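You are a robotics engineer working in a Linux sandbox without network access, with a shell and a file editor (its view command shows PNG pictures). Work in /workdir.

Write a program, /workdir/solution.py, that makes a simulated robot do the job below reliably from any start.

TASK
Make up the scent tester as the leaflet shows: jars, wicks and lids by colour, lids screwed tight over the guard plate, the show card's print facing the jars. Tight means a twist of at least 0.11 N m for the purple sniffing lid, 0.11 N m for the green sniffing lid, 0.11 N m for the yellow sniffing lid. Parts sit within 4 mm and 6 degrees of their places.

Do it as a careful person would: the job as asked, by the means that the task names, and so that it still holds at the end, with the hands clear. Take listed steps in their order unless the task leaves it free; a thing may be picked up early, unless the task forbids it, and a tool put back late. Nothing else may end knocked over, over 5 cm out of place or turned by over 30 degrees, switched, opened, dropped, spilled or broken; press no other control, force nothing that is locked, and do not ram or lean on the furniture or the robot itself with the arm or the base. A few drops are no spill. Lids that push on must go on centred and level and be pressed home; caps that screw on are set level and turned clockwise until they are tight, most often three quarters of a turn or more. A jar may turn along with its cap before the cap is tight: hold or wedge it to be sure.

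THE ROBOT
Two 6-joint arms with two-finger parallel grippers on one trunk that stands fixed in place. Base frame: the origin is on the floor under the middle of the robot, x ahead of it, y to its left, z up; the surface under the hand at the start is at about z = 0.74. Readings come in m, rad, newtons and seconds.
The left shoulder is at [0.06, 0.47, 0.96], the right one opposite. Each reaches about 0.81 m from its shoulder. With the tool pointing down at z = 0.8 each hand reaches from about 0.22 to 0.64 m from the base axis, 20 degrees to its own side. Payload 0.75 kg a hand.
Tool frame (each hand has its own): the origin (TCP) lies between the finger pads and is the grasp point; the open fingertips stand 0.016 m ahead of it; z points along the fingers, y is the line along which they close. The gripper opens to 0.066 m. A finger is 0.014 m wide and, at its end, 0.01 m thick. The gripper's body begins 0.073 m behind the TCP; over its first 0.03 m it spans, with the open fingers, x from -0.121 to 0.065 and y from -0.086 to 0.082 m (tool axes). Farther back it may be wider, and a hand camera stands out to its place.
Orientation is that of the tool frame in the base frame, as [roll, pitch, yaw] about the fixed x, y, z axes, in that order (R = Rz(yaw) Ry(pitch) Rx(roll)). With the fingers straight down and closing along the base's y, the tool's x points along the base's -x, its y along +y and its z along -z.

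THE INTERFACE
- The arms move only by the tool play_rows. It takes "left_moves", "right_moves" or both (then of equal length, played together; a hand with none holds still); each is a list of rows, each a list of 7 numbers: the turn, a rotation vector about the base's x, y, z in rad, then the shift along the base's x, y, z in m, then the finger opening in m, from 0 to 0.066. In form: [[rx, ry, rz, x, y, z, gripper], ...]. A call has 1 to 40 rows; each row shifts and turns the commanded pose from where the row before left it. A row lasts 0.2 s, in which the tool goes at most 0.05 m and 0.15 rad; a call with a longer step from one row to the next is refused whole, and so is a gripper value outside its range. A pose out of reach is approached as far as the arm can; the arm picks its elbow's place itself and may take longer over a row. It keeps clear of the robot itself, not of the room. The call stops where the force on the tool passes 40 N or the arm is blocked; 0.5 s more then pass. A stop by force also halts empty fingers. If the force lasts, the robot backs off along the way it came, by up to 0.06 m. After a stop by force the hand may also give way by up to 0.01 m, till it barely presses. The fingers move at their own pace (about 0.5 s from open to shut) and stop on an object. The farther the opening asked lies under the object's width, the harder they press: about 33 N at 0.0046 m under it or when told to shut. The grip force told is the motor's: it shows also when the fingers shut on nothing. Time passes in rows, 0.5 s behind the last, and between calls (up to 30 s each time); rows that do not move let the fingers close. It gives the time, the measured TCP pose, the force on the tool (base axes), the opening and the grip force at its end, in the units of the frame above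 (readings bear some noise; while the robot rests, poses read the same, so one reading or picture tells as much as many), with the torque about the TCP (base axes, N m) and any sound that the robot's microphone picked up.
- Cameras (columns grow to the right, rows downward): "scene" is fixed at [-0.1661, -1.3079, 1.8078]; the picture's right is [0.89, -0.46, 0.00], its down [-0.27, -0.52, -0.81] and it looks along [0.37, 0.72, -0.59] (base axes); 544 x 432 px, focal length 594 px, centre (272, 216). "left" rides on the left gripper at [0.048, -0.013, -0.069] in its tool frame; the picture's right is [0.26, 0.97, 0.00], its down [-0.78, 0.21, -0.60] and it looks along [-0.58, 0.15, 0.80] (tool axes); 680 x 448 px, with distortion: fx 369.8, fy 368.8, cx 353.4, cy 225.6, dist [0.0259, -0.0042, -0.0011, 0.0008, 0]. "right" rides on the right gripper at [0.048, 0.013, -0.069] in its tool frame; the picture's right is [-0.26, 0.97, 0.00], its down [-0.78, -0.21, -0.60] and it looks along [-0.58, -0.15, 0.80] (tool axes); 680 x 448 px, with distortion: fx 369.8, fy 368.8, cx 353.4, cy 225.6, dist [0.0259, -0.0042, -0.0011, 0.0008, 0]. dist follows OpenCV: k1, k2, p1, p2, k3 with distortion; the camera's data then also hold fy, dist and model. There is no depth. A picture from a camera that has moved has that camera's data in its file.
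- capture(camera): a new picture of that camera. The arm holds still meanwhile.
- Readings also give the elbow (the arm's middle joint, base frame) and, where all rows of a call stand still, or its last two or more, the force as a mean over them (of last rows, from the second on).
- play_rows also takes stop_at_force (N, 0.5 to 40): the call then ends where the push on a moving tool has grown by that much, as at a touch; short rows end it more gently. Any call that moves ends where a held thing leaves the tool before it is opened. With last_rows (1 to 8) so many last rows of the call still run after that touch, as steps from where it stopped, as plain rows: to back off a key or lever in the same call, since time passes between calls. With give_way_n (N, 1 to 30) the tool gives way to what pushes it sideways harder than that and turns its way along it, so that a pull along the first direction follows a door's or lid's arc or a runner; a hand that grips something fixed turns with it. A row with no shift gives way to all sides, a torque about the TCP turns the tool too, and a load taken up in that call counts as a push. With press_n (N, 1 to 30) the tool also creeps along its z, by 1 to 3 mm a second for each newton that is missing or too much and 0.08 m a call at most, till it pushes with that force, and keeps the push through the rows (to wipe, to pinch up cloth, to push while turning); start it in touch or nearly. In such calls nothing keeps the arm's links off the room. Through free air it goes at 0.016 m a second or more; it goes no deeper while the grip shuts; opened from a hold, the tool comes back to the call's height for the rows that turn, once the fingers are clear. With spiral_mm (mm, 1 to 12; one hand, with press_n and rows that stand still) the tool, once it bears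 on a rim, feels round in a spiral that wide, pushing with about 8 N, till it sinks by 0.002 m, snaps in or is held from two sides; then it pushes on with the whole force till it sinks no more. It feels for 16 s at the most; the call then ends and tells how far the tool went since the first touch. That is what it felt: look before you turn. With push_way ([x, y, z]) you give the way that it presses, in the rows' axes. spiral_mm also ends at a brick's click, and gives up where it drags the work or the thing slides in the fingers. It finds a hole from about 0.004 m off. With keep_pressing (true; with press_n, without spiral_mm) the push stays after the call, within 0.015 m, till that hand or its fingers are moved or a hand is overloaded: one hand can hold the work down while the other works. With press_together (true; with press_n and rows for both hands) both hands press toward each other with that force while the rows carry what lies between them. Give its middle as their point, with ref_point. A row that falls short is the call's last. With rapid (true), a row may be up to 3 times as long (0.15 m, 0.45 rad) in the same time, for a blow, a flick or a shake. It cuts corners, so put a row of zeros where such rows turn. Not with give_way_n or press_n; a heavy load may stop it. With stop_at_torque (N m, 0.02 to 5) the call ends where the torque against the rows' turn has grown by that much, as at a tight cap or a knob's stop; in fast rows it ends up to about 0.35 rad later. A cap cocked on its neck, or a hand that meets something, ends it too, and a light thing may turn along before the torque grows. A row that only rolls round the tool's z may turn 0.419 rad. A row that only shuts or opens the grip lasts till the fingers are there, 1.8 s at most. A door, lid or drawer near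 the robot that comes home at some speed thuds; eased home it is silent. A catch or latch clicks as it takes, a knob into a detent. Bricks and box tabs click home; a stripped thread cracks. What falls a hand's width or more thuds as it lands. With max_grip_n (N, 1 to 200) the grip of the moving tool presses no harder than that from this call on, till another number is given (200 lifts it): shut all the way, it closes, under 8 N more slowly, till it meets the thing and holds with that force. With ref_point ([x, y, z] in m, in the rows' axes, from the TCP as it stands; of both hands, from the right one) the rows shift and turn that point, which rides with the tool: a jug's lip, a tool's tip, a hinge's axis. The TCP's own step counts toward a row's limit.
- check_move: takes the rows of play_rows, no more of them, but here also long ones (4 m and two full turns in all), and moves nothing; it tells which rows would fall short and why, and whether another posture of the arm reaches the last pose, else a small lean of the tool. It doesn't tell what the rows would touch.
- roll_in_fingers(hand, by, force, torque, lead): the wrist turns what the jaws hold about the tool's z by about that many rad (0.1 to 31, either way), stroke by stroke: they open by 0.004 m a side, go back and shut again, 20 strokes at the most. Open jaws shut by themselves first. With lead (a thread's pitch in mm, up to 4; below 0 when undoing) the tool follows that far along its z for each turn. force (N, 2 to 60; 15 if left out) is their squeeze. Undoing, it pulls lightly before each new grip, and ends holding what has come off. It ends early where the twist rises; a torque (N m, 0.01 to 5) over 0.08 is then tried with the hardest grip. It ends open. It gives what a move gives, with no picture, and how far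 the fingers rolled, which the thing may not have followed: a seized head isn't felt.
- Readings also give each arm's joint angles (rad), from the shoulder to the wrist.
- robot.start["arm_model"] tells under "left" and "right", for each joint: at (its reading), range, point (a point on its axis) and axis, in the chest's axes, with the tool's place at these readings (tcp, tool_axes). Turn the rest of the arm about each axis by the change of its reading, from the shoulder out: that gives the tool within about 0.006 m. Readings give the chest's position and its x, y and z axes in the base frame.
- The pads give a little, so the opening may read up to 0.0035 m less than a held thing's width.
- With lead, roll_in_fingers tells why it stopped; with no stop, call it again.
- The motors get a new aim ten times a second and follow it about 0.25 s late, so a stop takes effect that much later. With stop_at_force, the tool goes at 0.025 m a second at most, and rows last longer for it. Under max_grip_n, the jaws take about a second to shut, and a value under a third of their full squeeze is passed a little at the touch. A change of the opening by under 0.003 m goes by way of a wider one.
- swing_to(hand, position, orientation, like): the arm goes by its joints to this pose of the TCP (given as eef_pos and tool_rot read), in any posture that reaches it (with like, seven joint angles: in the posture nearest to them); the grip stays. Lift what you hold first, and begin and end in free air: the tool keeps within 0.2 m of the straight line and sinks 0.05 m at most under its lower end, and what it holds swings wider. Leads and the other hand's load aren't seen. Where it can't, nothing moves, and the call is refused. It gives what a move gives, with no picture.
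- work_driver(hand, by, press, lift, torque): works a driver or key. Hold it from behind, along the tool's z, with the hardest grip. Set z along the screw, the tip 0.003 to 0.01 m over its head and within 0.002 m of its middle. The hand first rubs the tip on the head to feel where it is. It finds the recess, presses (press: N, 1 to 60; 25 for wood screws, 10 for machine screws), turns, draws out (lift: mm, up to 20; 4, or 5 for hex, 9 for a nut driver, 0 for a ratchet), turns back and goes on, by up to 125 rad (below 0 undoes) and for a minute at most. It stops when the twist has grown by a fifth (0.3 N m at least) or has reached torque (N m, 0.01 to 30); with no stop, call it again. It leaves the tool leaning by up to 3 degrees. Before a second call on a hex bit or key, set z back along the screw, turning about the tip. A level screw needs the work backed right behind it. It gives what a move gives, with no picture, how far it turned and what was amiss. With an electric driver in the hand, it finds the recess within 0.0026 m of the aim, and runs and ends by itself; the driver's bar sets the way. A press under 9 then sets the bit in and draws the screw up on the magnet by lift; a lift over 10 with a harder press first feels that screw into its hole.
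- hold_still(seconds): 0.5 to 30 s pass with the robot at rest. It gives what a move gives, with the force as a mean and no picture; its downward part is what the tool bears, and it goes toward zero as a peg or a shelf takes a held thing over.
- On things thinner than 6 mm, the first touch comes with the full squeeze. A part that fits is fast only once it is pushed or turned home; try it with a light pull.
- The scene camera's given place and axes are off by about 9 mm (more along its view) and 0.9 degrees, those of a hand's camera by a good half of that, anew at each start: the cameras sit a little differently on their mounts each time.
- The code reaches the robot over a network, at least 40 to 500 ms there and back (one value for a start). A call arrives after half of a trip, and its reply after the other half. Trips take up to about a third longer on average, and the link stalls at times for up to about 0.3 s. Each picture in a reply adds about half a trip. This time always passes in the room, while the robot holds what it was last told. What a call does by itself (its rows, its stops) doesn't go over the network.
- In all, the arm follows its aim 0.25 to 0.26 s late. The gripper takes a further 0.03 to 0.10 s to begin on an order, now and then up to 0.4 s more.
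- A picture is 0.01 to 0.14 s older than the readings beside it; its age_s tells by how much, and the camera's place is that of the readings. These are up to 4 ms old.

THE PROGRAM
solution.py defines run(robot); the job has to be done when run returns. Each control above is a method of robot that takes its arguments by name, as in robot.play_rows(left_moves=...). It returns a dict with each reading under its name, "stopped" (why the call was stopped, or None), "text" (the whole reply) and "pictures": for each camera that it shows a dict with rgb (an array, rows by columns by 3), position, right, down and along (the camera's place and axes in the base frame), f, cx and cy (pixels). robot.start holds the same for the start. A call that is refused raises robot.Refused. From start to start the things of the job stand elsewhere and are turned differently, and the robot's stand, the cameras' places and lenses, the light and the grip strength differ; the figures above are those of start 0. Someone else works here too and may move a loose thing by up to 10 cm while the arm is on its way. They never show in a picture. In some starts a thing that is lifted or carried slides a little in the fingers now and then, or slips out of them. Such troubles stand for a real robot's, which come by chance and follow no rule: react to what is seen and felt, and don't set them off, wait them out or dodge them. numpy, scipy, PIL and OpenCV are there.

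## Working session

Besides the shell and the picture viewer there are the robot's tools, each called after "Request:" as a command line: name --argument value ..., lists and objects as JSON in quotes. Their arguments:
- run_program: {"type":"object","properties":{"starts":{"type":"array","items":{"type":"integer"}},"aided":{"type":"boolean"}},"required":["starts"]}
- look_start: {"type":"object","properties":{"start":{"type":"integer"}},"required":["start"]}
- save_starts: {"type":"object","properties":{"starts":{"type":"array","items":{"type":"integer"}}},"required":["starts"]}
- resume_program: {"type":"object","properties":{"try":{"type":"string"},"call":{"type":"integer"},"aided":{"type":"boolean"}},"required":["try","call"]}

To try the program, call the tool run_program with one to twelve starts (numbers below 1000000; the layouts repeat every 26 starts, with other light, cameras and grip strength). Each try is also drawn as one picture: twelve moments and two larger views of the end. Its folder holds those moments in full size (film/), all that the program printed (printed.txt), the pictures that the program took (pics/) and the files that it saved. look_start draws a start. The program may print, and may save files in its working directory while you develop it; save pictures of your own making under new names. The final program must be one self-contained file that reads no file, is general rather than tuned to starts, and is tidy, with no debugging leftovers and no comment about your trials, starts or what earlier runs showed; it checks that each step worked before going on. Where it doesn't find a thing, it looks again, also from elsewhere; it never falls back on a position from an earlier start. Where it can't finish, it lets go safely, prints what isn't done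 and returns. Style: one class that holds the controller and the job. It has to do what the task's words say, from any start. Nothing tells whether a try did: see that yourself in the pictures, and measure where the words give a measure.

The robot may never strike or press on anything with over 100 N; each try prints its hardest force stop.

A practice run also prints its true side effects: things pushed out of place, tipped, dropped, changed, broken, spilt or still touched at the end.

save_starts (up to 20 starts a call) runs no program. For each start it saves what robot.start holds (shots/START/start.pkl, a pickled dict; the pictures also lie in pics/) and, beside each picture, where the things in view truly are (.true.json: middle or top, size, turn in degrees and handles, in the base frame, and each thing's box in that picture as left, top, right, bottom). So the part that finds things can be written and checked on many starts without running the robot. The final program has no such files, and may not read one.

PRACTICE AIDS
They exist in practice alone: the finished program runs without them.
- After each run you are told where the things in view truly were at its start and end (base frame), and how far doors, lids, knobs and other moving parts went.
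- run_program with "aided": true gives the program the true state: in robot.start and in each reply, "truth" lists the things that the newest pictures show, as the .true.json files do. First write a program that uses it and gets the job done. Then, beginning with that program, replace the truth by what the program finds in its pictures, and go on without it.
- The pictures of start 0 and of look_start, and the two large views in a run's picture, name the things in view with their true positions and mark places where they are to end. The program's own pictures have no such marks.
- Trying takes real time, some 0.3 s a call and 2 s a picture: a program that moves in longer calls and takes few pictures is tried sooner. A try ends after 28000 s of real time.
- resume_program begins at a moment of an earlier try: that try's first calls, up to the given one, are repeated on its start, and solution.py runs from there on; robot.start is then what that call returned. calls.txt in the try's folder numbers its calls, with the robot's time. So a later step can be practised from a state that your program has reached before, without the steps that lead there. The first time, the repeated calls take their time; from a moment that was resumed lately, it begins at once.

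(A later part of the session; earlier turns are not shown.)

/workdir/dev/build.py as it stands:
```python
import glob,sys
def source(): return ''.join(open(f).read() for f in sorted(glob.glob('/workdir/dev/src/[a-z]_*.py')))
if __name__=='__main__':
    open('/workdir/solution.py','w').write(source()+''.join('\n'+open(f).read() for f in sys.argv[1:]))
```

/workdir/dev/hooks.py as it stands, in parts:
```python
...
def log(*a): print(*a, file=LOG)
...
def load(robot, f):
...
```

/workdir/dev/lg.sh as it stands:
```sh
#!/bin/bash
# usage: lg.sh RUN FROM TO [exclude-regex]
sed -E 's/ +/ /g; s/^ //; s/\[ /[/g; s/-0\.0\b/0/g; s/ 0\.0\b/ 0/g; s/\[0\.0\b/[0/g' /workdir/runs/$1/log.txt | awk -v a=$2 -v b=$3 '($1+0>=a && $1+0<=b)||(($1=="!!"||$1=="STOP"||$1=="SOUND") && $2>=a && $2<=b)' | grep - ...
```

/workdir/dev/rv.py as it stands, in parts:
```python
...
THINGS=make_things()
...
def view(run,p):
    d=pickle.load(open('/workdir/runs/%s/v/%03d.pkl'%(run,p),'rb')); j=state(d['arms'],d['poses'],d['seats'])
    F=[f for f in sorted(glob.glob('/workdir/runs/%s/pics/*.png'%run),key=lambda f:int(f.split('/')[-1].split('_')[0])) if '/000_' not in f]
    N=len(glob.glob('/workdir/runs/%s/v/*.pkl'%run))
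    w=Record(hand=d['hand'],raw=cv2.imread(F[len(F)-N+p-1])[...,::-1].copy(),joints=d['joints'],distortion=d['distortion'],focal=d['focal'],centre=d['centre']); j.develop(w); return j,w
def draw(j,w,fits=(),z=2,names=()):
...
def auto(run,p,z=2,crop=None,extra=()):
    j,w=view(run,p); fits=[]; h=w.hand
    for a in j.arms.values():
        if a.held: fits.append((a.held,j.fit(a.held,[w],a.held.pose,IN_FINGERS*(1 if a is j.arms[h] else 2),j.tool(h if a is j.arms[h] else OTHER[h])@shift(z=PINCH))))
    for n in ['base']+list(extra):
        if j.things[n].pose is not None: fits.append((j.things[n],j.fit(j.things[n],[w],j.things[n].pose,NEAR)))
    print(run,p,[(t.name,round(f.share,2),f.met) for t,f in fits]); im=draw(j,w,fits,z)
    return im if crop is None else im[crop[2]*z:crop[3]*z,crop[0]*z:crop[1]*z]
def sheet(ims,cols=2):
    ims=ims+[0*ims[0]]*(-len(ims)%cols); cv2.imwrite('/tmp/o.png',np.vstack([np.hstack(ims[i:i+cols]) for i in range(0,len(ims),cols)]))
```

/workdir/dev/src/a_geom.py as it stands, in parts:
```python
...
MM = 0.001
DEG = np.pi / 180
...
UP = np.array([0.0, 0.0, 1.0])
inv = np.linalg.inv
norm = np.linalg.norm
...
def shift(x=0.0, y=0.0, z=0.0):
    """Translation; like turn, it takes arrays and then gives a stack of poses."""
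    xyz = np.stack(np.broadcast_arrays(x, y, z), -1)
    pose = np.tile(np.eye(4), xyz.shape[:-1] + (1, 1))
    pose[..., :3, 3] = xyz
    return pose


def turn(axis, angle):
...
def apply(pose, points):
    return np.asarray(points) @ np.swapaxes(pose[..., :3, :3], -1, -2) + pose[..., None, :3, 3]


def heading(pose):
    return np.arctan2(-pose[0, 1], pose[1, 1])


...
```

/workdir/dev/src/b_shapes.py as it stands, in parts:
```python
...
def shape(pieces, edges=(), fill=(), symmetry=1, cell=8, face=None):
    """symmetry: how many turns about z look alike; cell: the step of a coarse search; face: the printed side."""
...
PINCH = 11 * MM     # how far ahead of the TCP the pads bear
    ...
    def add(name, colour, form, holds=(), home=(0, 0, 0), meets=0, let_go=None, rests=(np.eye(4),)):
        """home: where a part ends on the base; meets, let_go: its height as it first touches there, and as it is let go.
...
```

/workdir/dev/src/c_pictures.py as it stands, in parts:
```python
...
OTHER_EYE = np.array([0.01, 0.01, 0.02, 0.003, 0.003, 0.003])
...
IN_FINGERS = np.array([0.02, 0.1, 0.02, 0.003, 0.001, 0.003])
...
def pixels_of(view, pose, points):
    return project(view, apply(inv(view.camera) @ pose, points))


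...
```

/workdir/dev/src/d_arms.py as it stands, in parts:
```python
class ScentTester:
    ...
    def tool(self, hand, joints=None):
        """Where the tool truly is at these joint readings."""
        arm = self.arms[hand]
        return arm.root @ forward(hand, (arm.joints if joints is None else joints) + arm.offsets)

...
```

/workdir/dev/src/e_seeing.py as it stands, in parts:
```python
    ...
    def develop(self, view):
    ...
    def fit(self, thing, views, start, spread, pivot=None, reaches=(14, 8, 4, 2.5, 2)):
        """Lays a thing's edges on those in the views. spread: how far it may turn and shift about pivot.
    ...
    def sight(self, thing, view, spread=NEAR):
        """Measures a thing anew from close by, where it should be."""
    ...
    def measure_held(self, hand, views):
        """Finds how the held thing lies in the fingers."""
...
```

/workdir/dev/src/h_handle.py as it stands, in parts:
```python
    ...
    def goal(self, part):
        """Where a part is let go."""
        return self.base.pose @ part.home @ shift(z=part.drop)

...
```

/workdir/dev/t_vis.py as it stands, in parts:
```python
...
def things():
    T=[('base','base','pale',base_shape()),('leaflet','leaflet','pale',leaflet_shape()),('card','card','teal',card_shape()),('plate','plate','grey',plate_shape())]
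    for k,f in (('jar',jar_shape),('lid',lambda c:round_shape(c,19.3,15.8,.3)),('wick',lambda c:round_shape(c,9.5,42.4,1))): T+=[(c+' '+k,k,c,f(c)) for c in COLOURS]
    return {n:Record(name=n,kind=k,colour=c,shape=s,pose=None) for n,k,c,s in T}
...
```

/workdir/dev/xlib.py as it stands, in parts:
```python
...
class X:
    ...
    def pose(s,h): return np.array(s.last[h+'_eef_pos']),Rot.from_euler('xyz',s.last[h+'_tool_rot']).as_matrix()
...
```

View /tmp/o.png

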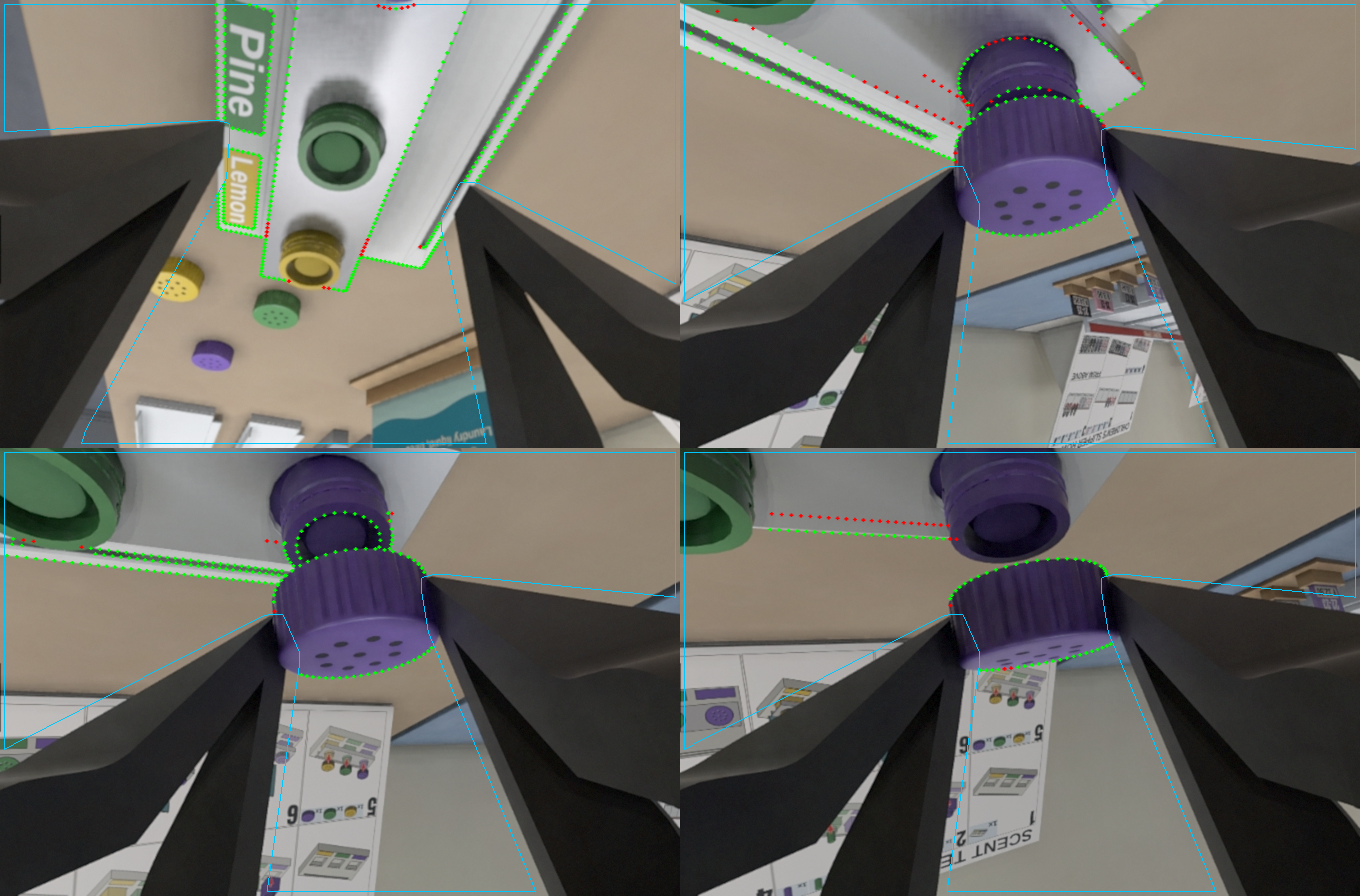

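```bash
cd /workdir/dev; cat > /tmp/a.py <<'E'
import sys; sys.path.insert(0,'/workdir/dev')
from rv import *
import re
for run in ['019_start2','018_start1','019_start0','019_start4','019_start17','019_start25']:
    L=open('/workdir/runs/%s/log.txt'%run).read().split('\n')
    for i,l in enumerate(L):
        m=re.match(r'\s*(\d+) p(\d+)\s+\S+ lower (\w+) lid (\w+) (\S+)',l)
        if not m: continue
        p=int(m[2]); j,w=view(run,p); h=w.hand; a=j.arms[h]; jar=j.things[m[3]+' jar']; lid=a.held
        j.sight(j.base,w); j.measure_held(h,[w])
        nom=j.base.pose@jar.home@turn('z',heading(jar.seat)); 
        f=j.fit(jar,[w],nom,np.array([.001,.001,.001,.002,.002,.0002]))
        T=j.tool(h); fwd=-T[:3,0]*(1,1,0); fwd/=norm(fwd); side=np.cross(UP,fwd); d=f.pose[:3,3]-nom[:3,3]; s=(j.base.pose@jar.seat)[:3,3]-nom[:3,3]
        pin=apply(inv(lid.pose),apply(T,[(0,0,PINCH)]))[0]
        sl=[x for x in L[i-4:i] if 'slide' in x]; e=np.array(list(map(float,re.search(r't\[(.*?)\]',sl[-1])[1].split())))
        print(run[4:],p,m[3][0],m[4],m[5],'tilt %.0f'%(np.arcsin(-(inv(lid.pose)@T)[2,0])/DEG),'neck fwd %.1f side %.1f (%.2f %d)'%(d@fwd/MM,d@side/MM,f.share,f.met),'seat %.1f %.1f'%(s@fwd/MM,s@side/MM),'pinch z %.1f'%(pin[2]/MM),'after slide: lid fwd %.1f side %.1f dz %.1f'%(-e@fwd,-e@side,-e[2]))
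E
python3 /tmp/a.py
```

```text
start2 75 p False 5.2 tilt 29 neck fwd -2.8 side -0.0 (0.32 9) seat 0.1 0.3 pinch z 11.9 after slide: lid fwd 1.8 side -0.3 dz 8.4
start2 77 p False 5.9 tilt 37 neck fwd 0.5 side 0.3 (0.58 18) seat 0.1 0.3 pinch z 11.6 after slide: lid fwd 1.9 side -0.2 dz 8.2
start2 79 p False 6.9 tilt 43 neck fwd 0.0 side 1.0 (0.52 16) seat 0.1 0.3 pinch z 11.2 after slide: lid fwd 2.5 side -1.1 dz 8.7
start2 92 p False 7.0 tilt 48 neck fwd 1.4 side 0.1 (0.42 17) seat 0.1 0.3 pinch z 10.9 after slide: lid fwd 3.2 side -0.7 dz 8.6
start1 64 p True 1.4 tilt 30 neck fwd -0.7 side -0.3 (0.67 8) seat -0.5 -0.7 pinch z 11.9 after slide: lid fwd 1.1 side -0.7 dz 3.2
start1 74 g True 1.1 tilt 15 neck fwd 0.0 side 0.0 (0.00 0) seat 0.1 0.5 pinch z 10.4 after slide: lid fwd -0.6 side 0.5 dz 2.3
start1 84 y True 1.5 tilt 8 neck fwd -0.0 side 0.0 (0.00 0) seat -0.6 0.0 pinch z 9.1 after slide: lid fwd 1.6 side -0.3 dz 7.4
start0 84 p True 0.4 tilt 9 neck fwd 0.0 side 0.0 (0.00 0) seat 0.1 -1.1 pinch z 9.0 after slide: lid fwd 0.4 side -0.1 dz 1.7
start0 96 g True 1.0 tilt 0 neck fwd 1.1 side -2.0 (0.33 1) seat 1.0 -0.0 pinch z 9.1 after slide: lid fwd 0.4 side 0.1 dz 2.4
start0 106 y True 2.7 tilt -0 neck fwd 0.3 side -1.1 (0.20 1) seat 0.7 0.7 pinch z 10.1 after slide: lid fwd 2.7 side -1.1 dz 7.4
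start4 91 p True 1.8 tilt 0 neck fwd 0.0 side 0.0 (0.00 0) seat -0.3 -0.0 pinch z 9.8 after slide: lid fwd 3.5 side 0.1 dz 7.9
start4 101 g False 3.4 tilt 8 neck fwd 0.0 side 0.0 (0.00 0) seat -1.0 -0.7 pinch z 10.0 after slide: lid fwd 3.3 side -0.4 dz 4.5
start4 103 g True 0.3 tilt 21 neck fwd -0.8 side -1.6 (0.67 2) seat -1.0 -0.7 pinch z 9.8 after slide: lid fwd 0.3 side -0.1 dz 1.6
start4 113 y True 0.6 tilt 23 neck fwd -2.4 side 1.0 (0.21 6) seat -0.5 -0.1 pinch z 13.8 after slide: lid fwd 0.1 side -0.2 dz 1.9
start17 79 p False 6.6 tilt -1 neck fwd 0.0 side 0.0 (0.00 0) seat 0.1 -0.7 pinch z 10.1 after slide: lid fwd 3.6 side -0.5 dz 7.7
start17 81 p True 2.7 tilt 1 neck fwd 0.0 side 0.0 (0.00 0) seat 0.1 -0.7 pinch z 10.0 after slide: lid fwd 3.2 side -0.7 dz 6.9
start17 91 g False 6.1 tilt 10 neck fwd 0.0 side 0.0 (0.00 0) seat 0.9 -0.6 pinch z 10.5 after slide: lid fwd 4.0 side 0.2 dz 8.3
start17 93 g True 1.8 tilt 17 neck fwd 0.0 side 0.0 (0.00 0) seat 0.9 -0.6 pinch z 10.8 after slide: lid fwd 2.7 side -0.2 dz 6.6
start17 103 y False 5.2 tilt 14 neck fwd -0.0 side -0.0 (0.00 0) seat 1.3 -1.0 pinch z 11.6 after slide: lid fwd 2.6 side 0.4 dz 7.6
start17 105 y True 1.8 tilt 20 neck fwd 0.0 side -0.0 (0.00 0) seat 1.3 -1.0 pinch z 11.4 after slide: lid fwd 4.0 side -1.4 dz 7.3
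start25 76 p True -0.4 tilt -0 neck fwd 0.6 side 0.6 (0.50 1) seat 0.2 -0.2 pinch z 11.1 after slide: lid fwd 1.2 side -0.3 dz 1.0
start25 87 g True 1.0 tilt 8 neck fwd 0.4 side 0.6 (0.50 2) seat 0.5 -1.0 pinch z 9.0 after slide: lid fwd 0.6 side -0.2 dz 2.4
start25 97 y True 2.7 tilt 1 neck fwd 0.0 side 0.0 (0.00 0) seat 0.2 -0.5 pinch z 10.0 after slide: lid fwd 2.2 side -0.5 dz 4.7
```

```bash
cd /workdir/dev; grep -E '^!!' -B3 /workdir/runs/019_start4/log.txt | head -4 | sed -E 's/ +/ /g' | cut -c1-140; ./lg.sh 019_start4 570 625 'fingers|slide' | head -40;  grep -E '^!!' -B4 -A12 /workdir/runs/019_start17/log.txt | grep -v travel | sed -E 's/ +/ /g' | cut -c1-140; grep -A25 '^!!' /workdir/runs/019_start17/log.txt | grep locate
```

```text
 286 p76 505.3 travel left r[ 0.0 0.3 -0.0] t[ -2.1 1.5 -1.8] q[ 0.25 -0.54 2.20 0.04 1.44 0.26]
 287 p76 508.0 travel right r[ 0.1 0.2 -0.0] t[ 0.7 -1.8 -0.9] q[ 0.48 0.30 2.09 0.02 0.77 0.35]
 288 p77 508.0 locate purple lid False 
!! 288 sight the purple lid isn't where it was
570 p121 sight base share 0.99 met 149 n1 r[0 0 0] t[0.3 -0.1 0.3]
570 p121 sight yellow lid share 1.00 met 65 n2 r[-0.4 -0.4 0] t[-0.3 0.1 0.6] seat r[0 0.8 0] t[-0.3 0.7 1.2]
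570 p121 advance CK yellow lid done True cpu 67
570 p121 plan ======== card right cost 11.5 air tilt 52 w 3 sq False
571 p121 travel left r[-0.1 0.4 0.2] t[0.4 1.4 -1.7] q[0.26 -0.55 2.21 0.04 1.44 0.26]
572 p121 travel right r[0.5 0.2 0.3] t[-1.3 2.8 2.6] q[-0.03 1.09 0.60 0.95 1.48 -1.81]
573 p122 sight card share 0.92 met 86 n1 r[0 0.3 -0.7] t[-0.1 3.7 0.1]
574 p122 settle r[0.4 0 0] t[0.2 1.0 3.7]
575 p123 sight card share 0.83 met 74 n1 r[0 0.1 -0.1] t[-0.4 -2.5 0]
578 p123 settle r[-0.2 0.1 -0.3] t[0.3 0.1 -1.6]
581 p123 travel right r[-0.5 0 -0.1] t[1.2 -1.2 0.5] q[1.43 0.72 1.13 -0.94 1.32 1.73]
582 p123 travel left r[0 0.1 0.1] t[2.1 0.6 3.7] q[0.98 0.49 1.12 -0.19 1.35 1.00]
!! 583 the card isn't where it was
584 p124 recover ok
585 p124 travel right r[0.3 -0.7 63.1] t[303.6 -97.8 -127.2] q[1.44 0.68 1.01 -0.90 1.42 1.59]
586 p125 measure_held card share 0.80 met 44 n1 r[0.3 -11.6 -0.7] t[-1.4 0.3 -0.2]
!! 595 the right hand doesn't get to where it should
596 p125 recover ok
598 p125 travel right r[45.4 58.3 69.4] t[431.0 34.1 -51.1] q[1.66 0.80 1.53 -0.90 2.18 1.59]
599 p126 measure_held card share 1.00 met 54 n14 r[-0.3 6.8 -0.1] t[0.7 -1.0 0.6]
!! 607 the right hand doesn't get to where it should
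607 p126 recover ok
609 p126 travel right r[-12.4 57.1 102.5] t[101.2 103.9 -155.1] q[0.98 0.79 1.22 -1.58 1.86 2.07]
610 p127 measure_held card share 0.98 met 53 n1 r[0 0 0] t[-0.3 -0.1 0]
!! 621 the right hand doesn't get to where it should
621 p127 recover ok
623 p127 travel right r[4.8 -144.6 -14.7] t[265.9 -43.4 -402.2] q[0.69 0.66 0.84 2.09 1.78 1.06]
624 p128 measure_held card share 1.00 met 54 n1 r[0 -0.1 0.1] t[-0.1 0.1 0.1]
 110 p37 222.1 slide r[ 0.1 0.0 -0.1] t[ -0.0 -0.3 -0.7] Fz 3
 110 p37 222.1 settle r[ 0.1 0.0 -0.1] t[ -0.0 -0.3 -1.7]
 111 p37 223.3 fingers 0.0 -> 39.1 32.7N
 112 p37 224.9 slide r[ -0.1 0.0 -0.1] t[ -0.4 0.2 -0.2] Fz -5
!! 113 play the yellow jar has slipped from the fingers
 115 p37 231.1 fingers 44.0 -> 44.0 0.1N
 117 p37 234.6 fingers 66.0 -> 65.7 0.1N
 117 p37 234.6 recover ok
 134 p45   259.3 locate yellow jar True [354.87  87.57 739.91] 60 up 1.0
```

```bash
cd /workdir/dev; cat > /tmp/a.py <<'E'
import sys; sys.path.insert(0,'/workdir/dev')
from rv import *
P=pickle.load(open('/workdir/runs/019_start4/plays.pkl','rb'))
for p in P:
    if 580<=p[0]<=600: print(p[0],p[1],'aim',p[2],'q',p[3])
sheet([auto('019_start4',p,1) for p in (122,123,124,125)])
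E
python3 /tmp/a.py | sed -E 's/ +/ /g'; sed -n '580,590p' /workdir/runs/019_start4/calls.txt | cut -c1-200
```

```text
580 right aim [ 0.01 1.04 0.60 0.96 1.44 -1.78] q [ 0.01 1.09 0.62 0.96 1.44 -1.78]
581 right aim [ 1.43 0.72 1.13 -0.94 1.32 1.73] q [ 1.43 0.72 1.13 -0.94 1.32 1.73]
582 left aim [ 0.97 0.49 1.09 -0.19 1.36 1.00] q [ 0.98 0.49 1.12 -0.19 1.35 1.00]
584 right aim [ 1.43 0.64 1.07 -0.92 1.37 1.66] q [ 1.43 0.70 1.07 -0.92 1.37 1.66]
585 right aim [ 0.55 0.84 1.14 0.99 0.52 -1.24] q [ 1.44 0.68 1.01 -0.90 1.42 1.59]
588 right aim [ -2.16 -1.56 2.82 -2.16 0.12 -3.00] q [ 1.51 0.92 0.33 -0.64 2.08 1.41]
590 right aim [ 0.59 -1.72 2.82 0.59 0.12 3.02] q [ 1.52 -0.83 2.64 -0.56 0.39 3.05]
593 right aim [ -2.16 1.25 0.45 2.16 0.12 -3.03] q [ 1.47 0.90 0.98 -0.61 2.19 2.05]
595 right aim [ 0.57 0.91 0.93 -2.16 0.12 2.34] q [ 1.24 0.60 1.72 -1.40 1.40 1.73]
596 right aim [ 1.24 0.49 1.70 -1.38 1.41 1.65] q [ 1.66 0.80 1.53 -0.91 2.18 1.59]
598 right aim [ 0.48 0.77 1.16 0.66 0.70 -0.99] q [ 1.66 0.80 1.53 -0.90 2.18 1.59]
019_start4 122 [('base', np.float64(0.92), 282)]
019_start4 123 [('base', np.float64(0.94), 285)]
019_start4 124 [('card', np.float64(0.6), 52), ('base', np.float64(0.78), 101)]
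019_start4 125 [('card', np.float64(0.8), 44), ('base', 0.0, 0)]
580 1106.7 s play_rows
581 1114.7 s play_rows
582 1118.1 s play_rows
583 1118.3 s capture
584 1120.3 s play_rows
585 1123.4 s play_rows
586 1123.6 s capture
587 1124.7 s play_rows
588 1126.5 s play_rows
589 1127.4 s play_rows
590 1134.3 s play_rows
```

View /tmp/o.png

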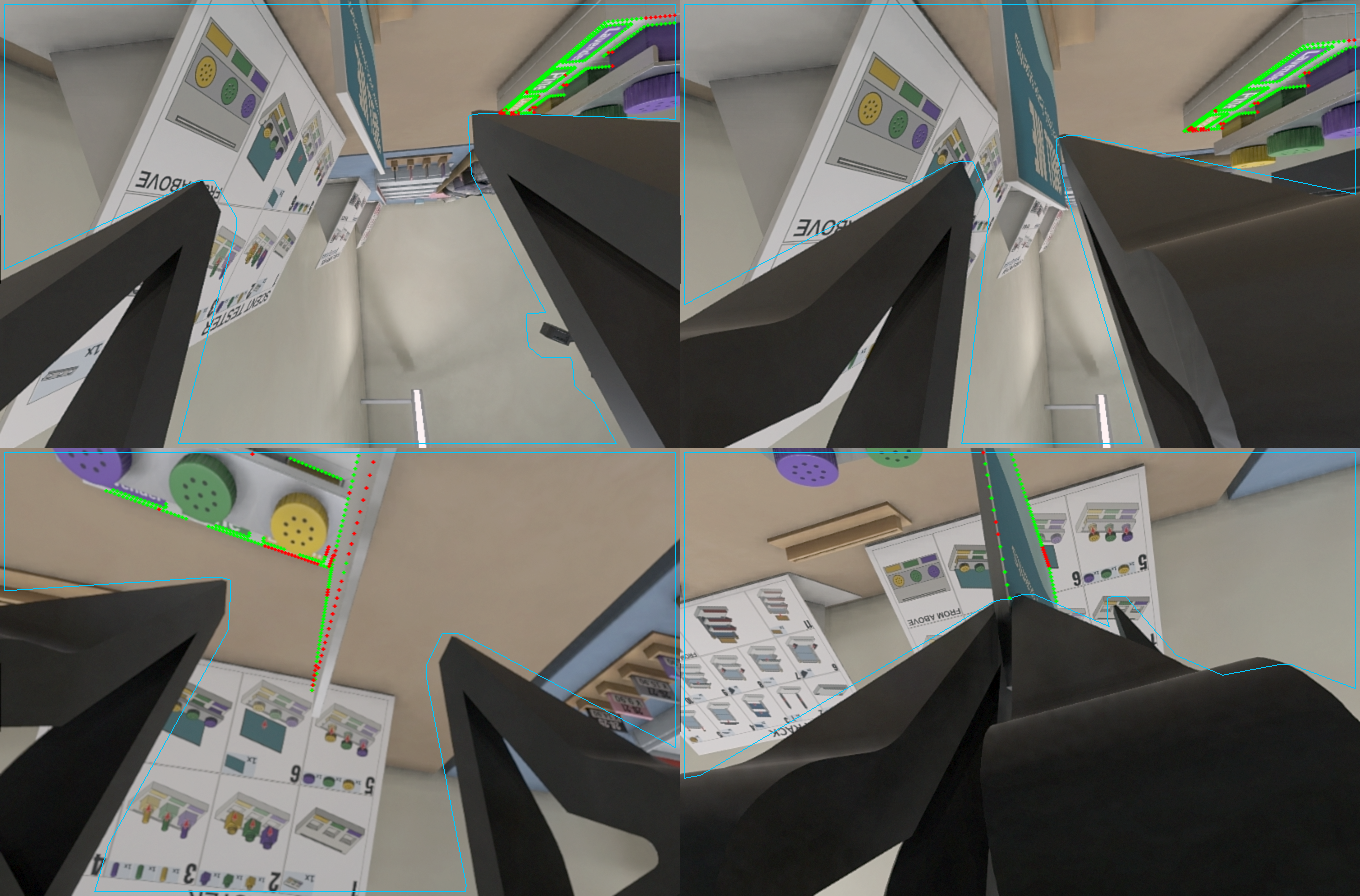

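```bash
cd /workdir/dev; cat > /tmp/a.py <<'E'
import sys; sys.path.insert(0,'/workdir/dev')
from rv import *
import re
for run in ['019_start0','019_start25','019_start17']:
    L=open('/workdir/runs/%s/log.txt'%run).read().split('\n')
    for i,l in enumerate(L):
        m=re.match(r'\s*(\d+) p(\d+)\s+\S+ lower card (\w+) (\S+)',l)
        if not m: continue
        p=int(m[2]); j,w=view(run,p-1); h=w.hand; card=j.things['card']; j.sight(j.base,w)
        _,w2=view(run,p); j.develop(w2); f=j.fit(j.base,[w2],j.base.pose,OTHER_EYE); w2.camera=j.base.pose@inv(f.pose)@w2.camera
        piv=j.tool(h)@shift(z=PINCH); G=inv(j.goal(card))
        B=j.fit(card,[w2],card.pose,IN_FINGERS*2,piv); A=j.fit(card,[w],B.pose,np.array([.02,.001,.02,.0001,.001,.0001]),piv); C=j.fit(card,[w,w2],card.pose,IN_FINGERS,piv)
        e=lambda P:'x%5.1f y%5.1f %5.1f'%((G@P)[0,3]/MM,*(apply(G@P,[(-.08,0,0),(.08,0,0)])[:,1]/MM))
        print(run[9:],p,m[3][0],'own',e(A.pose),'(%.1f %d)'%(A.share,A.met),'| other',e(B.pose),'| both',e(C.pose),'camside %.0f'%((inv(card.pose)@w.camera)[1,3]/MM))
E
python3 /tmp/a.py
```

```text
0 118 F own x  2.3 y  2.1  -1.1 (0.7 24) | other x  2.3 y  4.5   1.7 | both x  0.6 y  1.2   1.2 camside -10
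0 120 F own x  2.0 y  1.5  -0.7 (1.0 31) | other x  2.0 y  3.8   2.3 | both x  1.0 y  0.8   1.9 camside -10
0 124 F own x  1.9 y -0.1  -3.3 (0.9 28) | other x  2.0 y  2.7  -0.2 | both x  0.5 y -1.0  -0.5 camside -10
0 128 F own x  2.9 y  1.8  -1.7 (0.9 28) | other x  3.0 y  4.1   0.9 | both x  1.4 y  0.8   0.5 camside -10
0 132 F own x  2.8 y -0.8  -4.0 (1.0 32) | other x  2.9 y  2.1  -1.7 | both x  1.9 y -1.6  -2.5 camside -10
0 136 F own x  0.3 y  0.1  -2.6 (0.8 25) | other x  0.4 y  3.9  -0.3 | both x -0.5 y -0.9  -0.8 camside -10
0 140 T own x  2.2 y  2.1  -3.2 (0.9 28) | other x  2.2 y  4.3   1.0 | both x  0.2 y  1.0  -0.5 camside -10
25 111 F own x -2.0 y -1.4  -0.3 (1.0 42) | other x -2.1 y -0.2   2.2 | both x -1.2 y -0.7  -0.8 camside -8
25 115 F own x -1.3 y -2.2  -0.4 (0.9 38) | other x -1.3 y  0.3   2.7 | both x  0.0 y -0.1  -2.0 camside -7
25 121 F own x -0.2 y -0.9  -0.6 (1.0 42) | other x -0.3 y  1.0   1.9 | both x  0.2 y  0.4   0.7 camside -7
25 123 F own x  0.6 y -1.1  -0.6 (1.0 43) | other x  0.6 y  0.1   3.7 | both x  1.2 y -0.2   1.4 camside -7
25 127 F own x -1.5 y -1.8  -0.5 (1.0 42) | other x -1.5 y  0.3   0.8 | both x -0.7 y -0.3  -1.3 camside -8
25 131 F own x -1.9 y -0.2   3.2 (1.0 42) | other x -1.9 y  1.1   4.7 | both x -1.3 y  0.8   2.5 camside -8
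25 133 F own x  0.5 y -1.9  -1.0 (1.0 42) | other x  0.4 y  0.6   2.2 | both x  1.6 y  0.3  -1.9 camside -8
25 137 F own x -1.1 y -2.0  -1.1 (1.0 43) | other x -1.2 y  1.1   2.2 | both x -0.3 y -0.4   0.3 camside -8
25 139 T own x -0.5 y -2.1  -0.9 (1.0 42) | other x -0.5 y  0.9   1.4 | both x  0.8 y -0.4  -1.1 camside -7
17 126 F own x -1.3 y -1.5  -4.0 (0.9 30) | other x -1.3 y  1.4  -0.4 | both x -0.6 y -0.7  -1.4 camside -10
17 130 F own x -0.9 y -1.1  -1.2 (1.0 33) | other x -0.9 y  1.8   1.9 | both x -0.5 y  0.6   1.1 camside -11
17 132 T own x  0.9 y -0.3  -1.9 (0.7 24) | other x  0.9 y  2.7   1.4 | both x  1.2 y  1.0   0.4 camside -11
```

```bash
cd /workdir/dev; cat > /tmp/a.py <<'E'
import sys; sys.path.insert(0,'/workdir/dev')
from rv import *
j,w=view('019_start0',140); card=j.things['card']; f=j.fit(card,[w],card.pose,IN_FINGERS*2,j.tool('right')@shift(z=PINCH)); fb=j.fit(j.base,[w],j.base.pose,OTHER_EYE)
z=6; im=draw(j,w,[(card,f),(j.base,fb)],z); raw=draw(j,w,[],z)
ims=[]
for c in [(-80,-1.5,0),(80,-1.5,0)]:
    u=pixels_of(w,f.pose,np.array([c])*MM)[0]; x,y=int(u[0]*z),int(u[1]*z); y=max(y,200)
    ims+=[im[y-200:y+200,x-330:x+330],raw[y-200:y+200,x-330:x+330]]
sheet(ims)
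E
python3 /tmp/a.py
```

```text
(no output)
```

View /tmp/o.png

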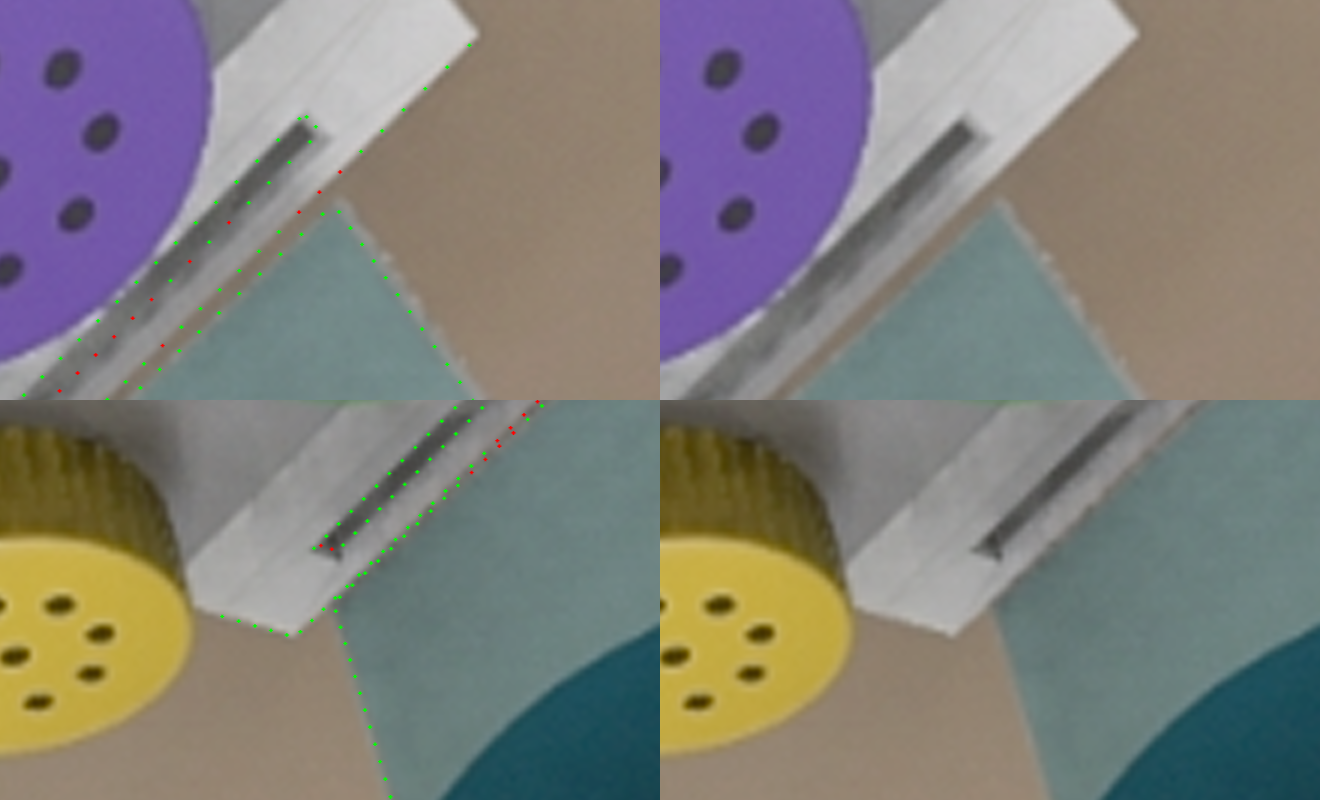

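```bash
cd /workdir/dev; cat > /tmp/a.py <<'E'
import sys; sys.path.insert(0,'/workdir/dev')
from rv import *
import re
out=[]
for run in ['019_start0','019_start25','019_start17','019_start4','019_start2','018_start1','019_start5']:
    L=open('/workdir/runs/%s/log.txt'%run).read().split('\n'); seen=set()
    for i,l in enumerate(L):
        m=re.match(r'\s*(\d+) p(\d+)\s+\S+ lower (.*) (True|False) ',l)
        if not m or m[3] in seen or m[3]=='card': continue
        seen.add(m[3]); p=int(m[2]); d=pickle.load(open('/workdir/runs/%s/v/%03d.pkl'%(run,p),'rb'))
        met=[int(re.search(r'met (\d+)',x)[1]) for x in L[:i] if 'sight base' in x][-1]
        P=THINGS['base'].shape.edges.point[::8]; s=apply(inv(d['camera'])@d['poses']['base'],P); u,v=(s[:,:2]/s[:,2:]).T
        n=((s[:,2]>0)&(abs(u)<.85)&(v>-.58)&(v<-.28)).sum(); n2=((s[:,2]>0)&(abs(u)<.85)&(abs(u)>.15)&(v>-.58)&(v<-.28)).sum()
        cam=d['camera']; out.append((met,n,n2,m[3].split()[-1][0],m[4][0],np.degrees(np.arccos(-cam[2,2]))-37))
print(len(P),' '.join('%d:%d/%d%s%s%.0f'%o for o in sorted(out)))
E
python3 /tmp/a.py
```

```text
190 0:4/1jF53 10:3/0wT38 20:39/29lT0 34:51/34pF30 41:17/10wT31 44:57/48lT7 45:15/11wT51 49:44/34pT29 54:57/48wT23 61:32/17lT23 62:54/45jF38 68:39/28lF15 68:49/36wT23 71:32/17wT30 74:40/30lT0 80:37/25wT23 83:30/26jT22 85:47/31pT29 87:41/33jT37 88:32/25pT7 94:37/28jT29 96:31/19lT30 97:33/21lF29 103:36/28lT7 105:50/36jF43 107:35/23pT7 108:28/21jT7 110:32/22jF7 110:41/31jT30 110:42/29jF28 112:52/36wT15 116:31/23jF7 116:45/28wT7 117:32/24jF21 117:40/28pT13 125:42/30lF7 126:42/33jT21 144:31/20jT-0 144:33/25jF30 145:43/29lT15 147:38/22wT7 155:59/32wF31 158:27/22jF7 158:29/20lT-1 161:32/24jT14 161:69/51wT15 162:65/48wT7 166:68/52wT7 167:39/29lT1 170:34/21lT7 170:53/27wT16 173:41/29lF8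 173:72/44jF44 187:35/26lT0 190:57/34wT7 232:34/17wT-4 235:50/35wT8 236:27/18jT-0 265:36/24lF-1
```

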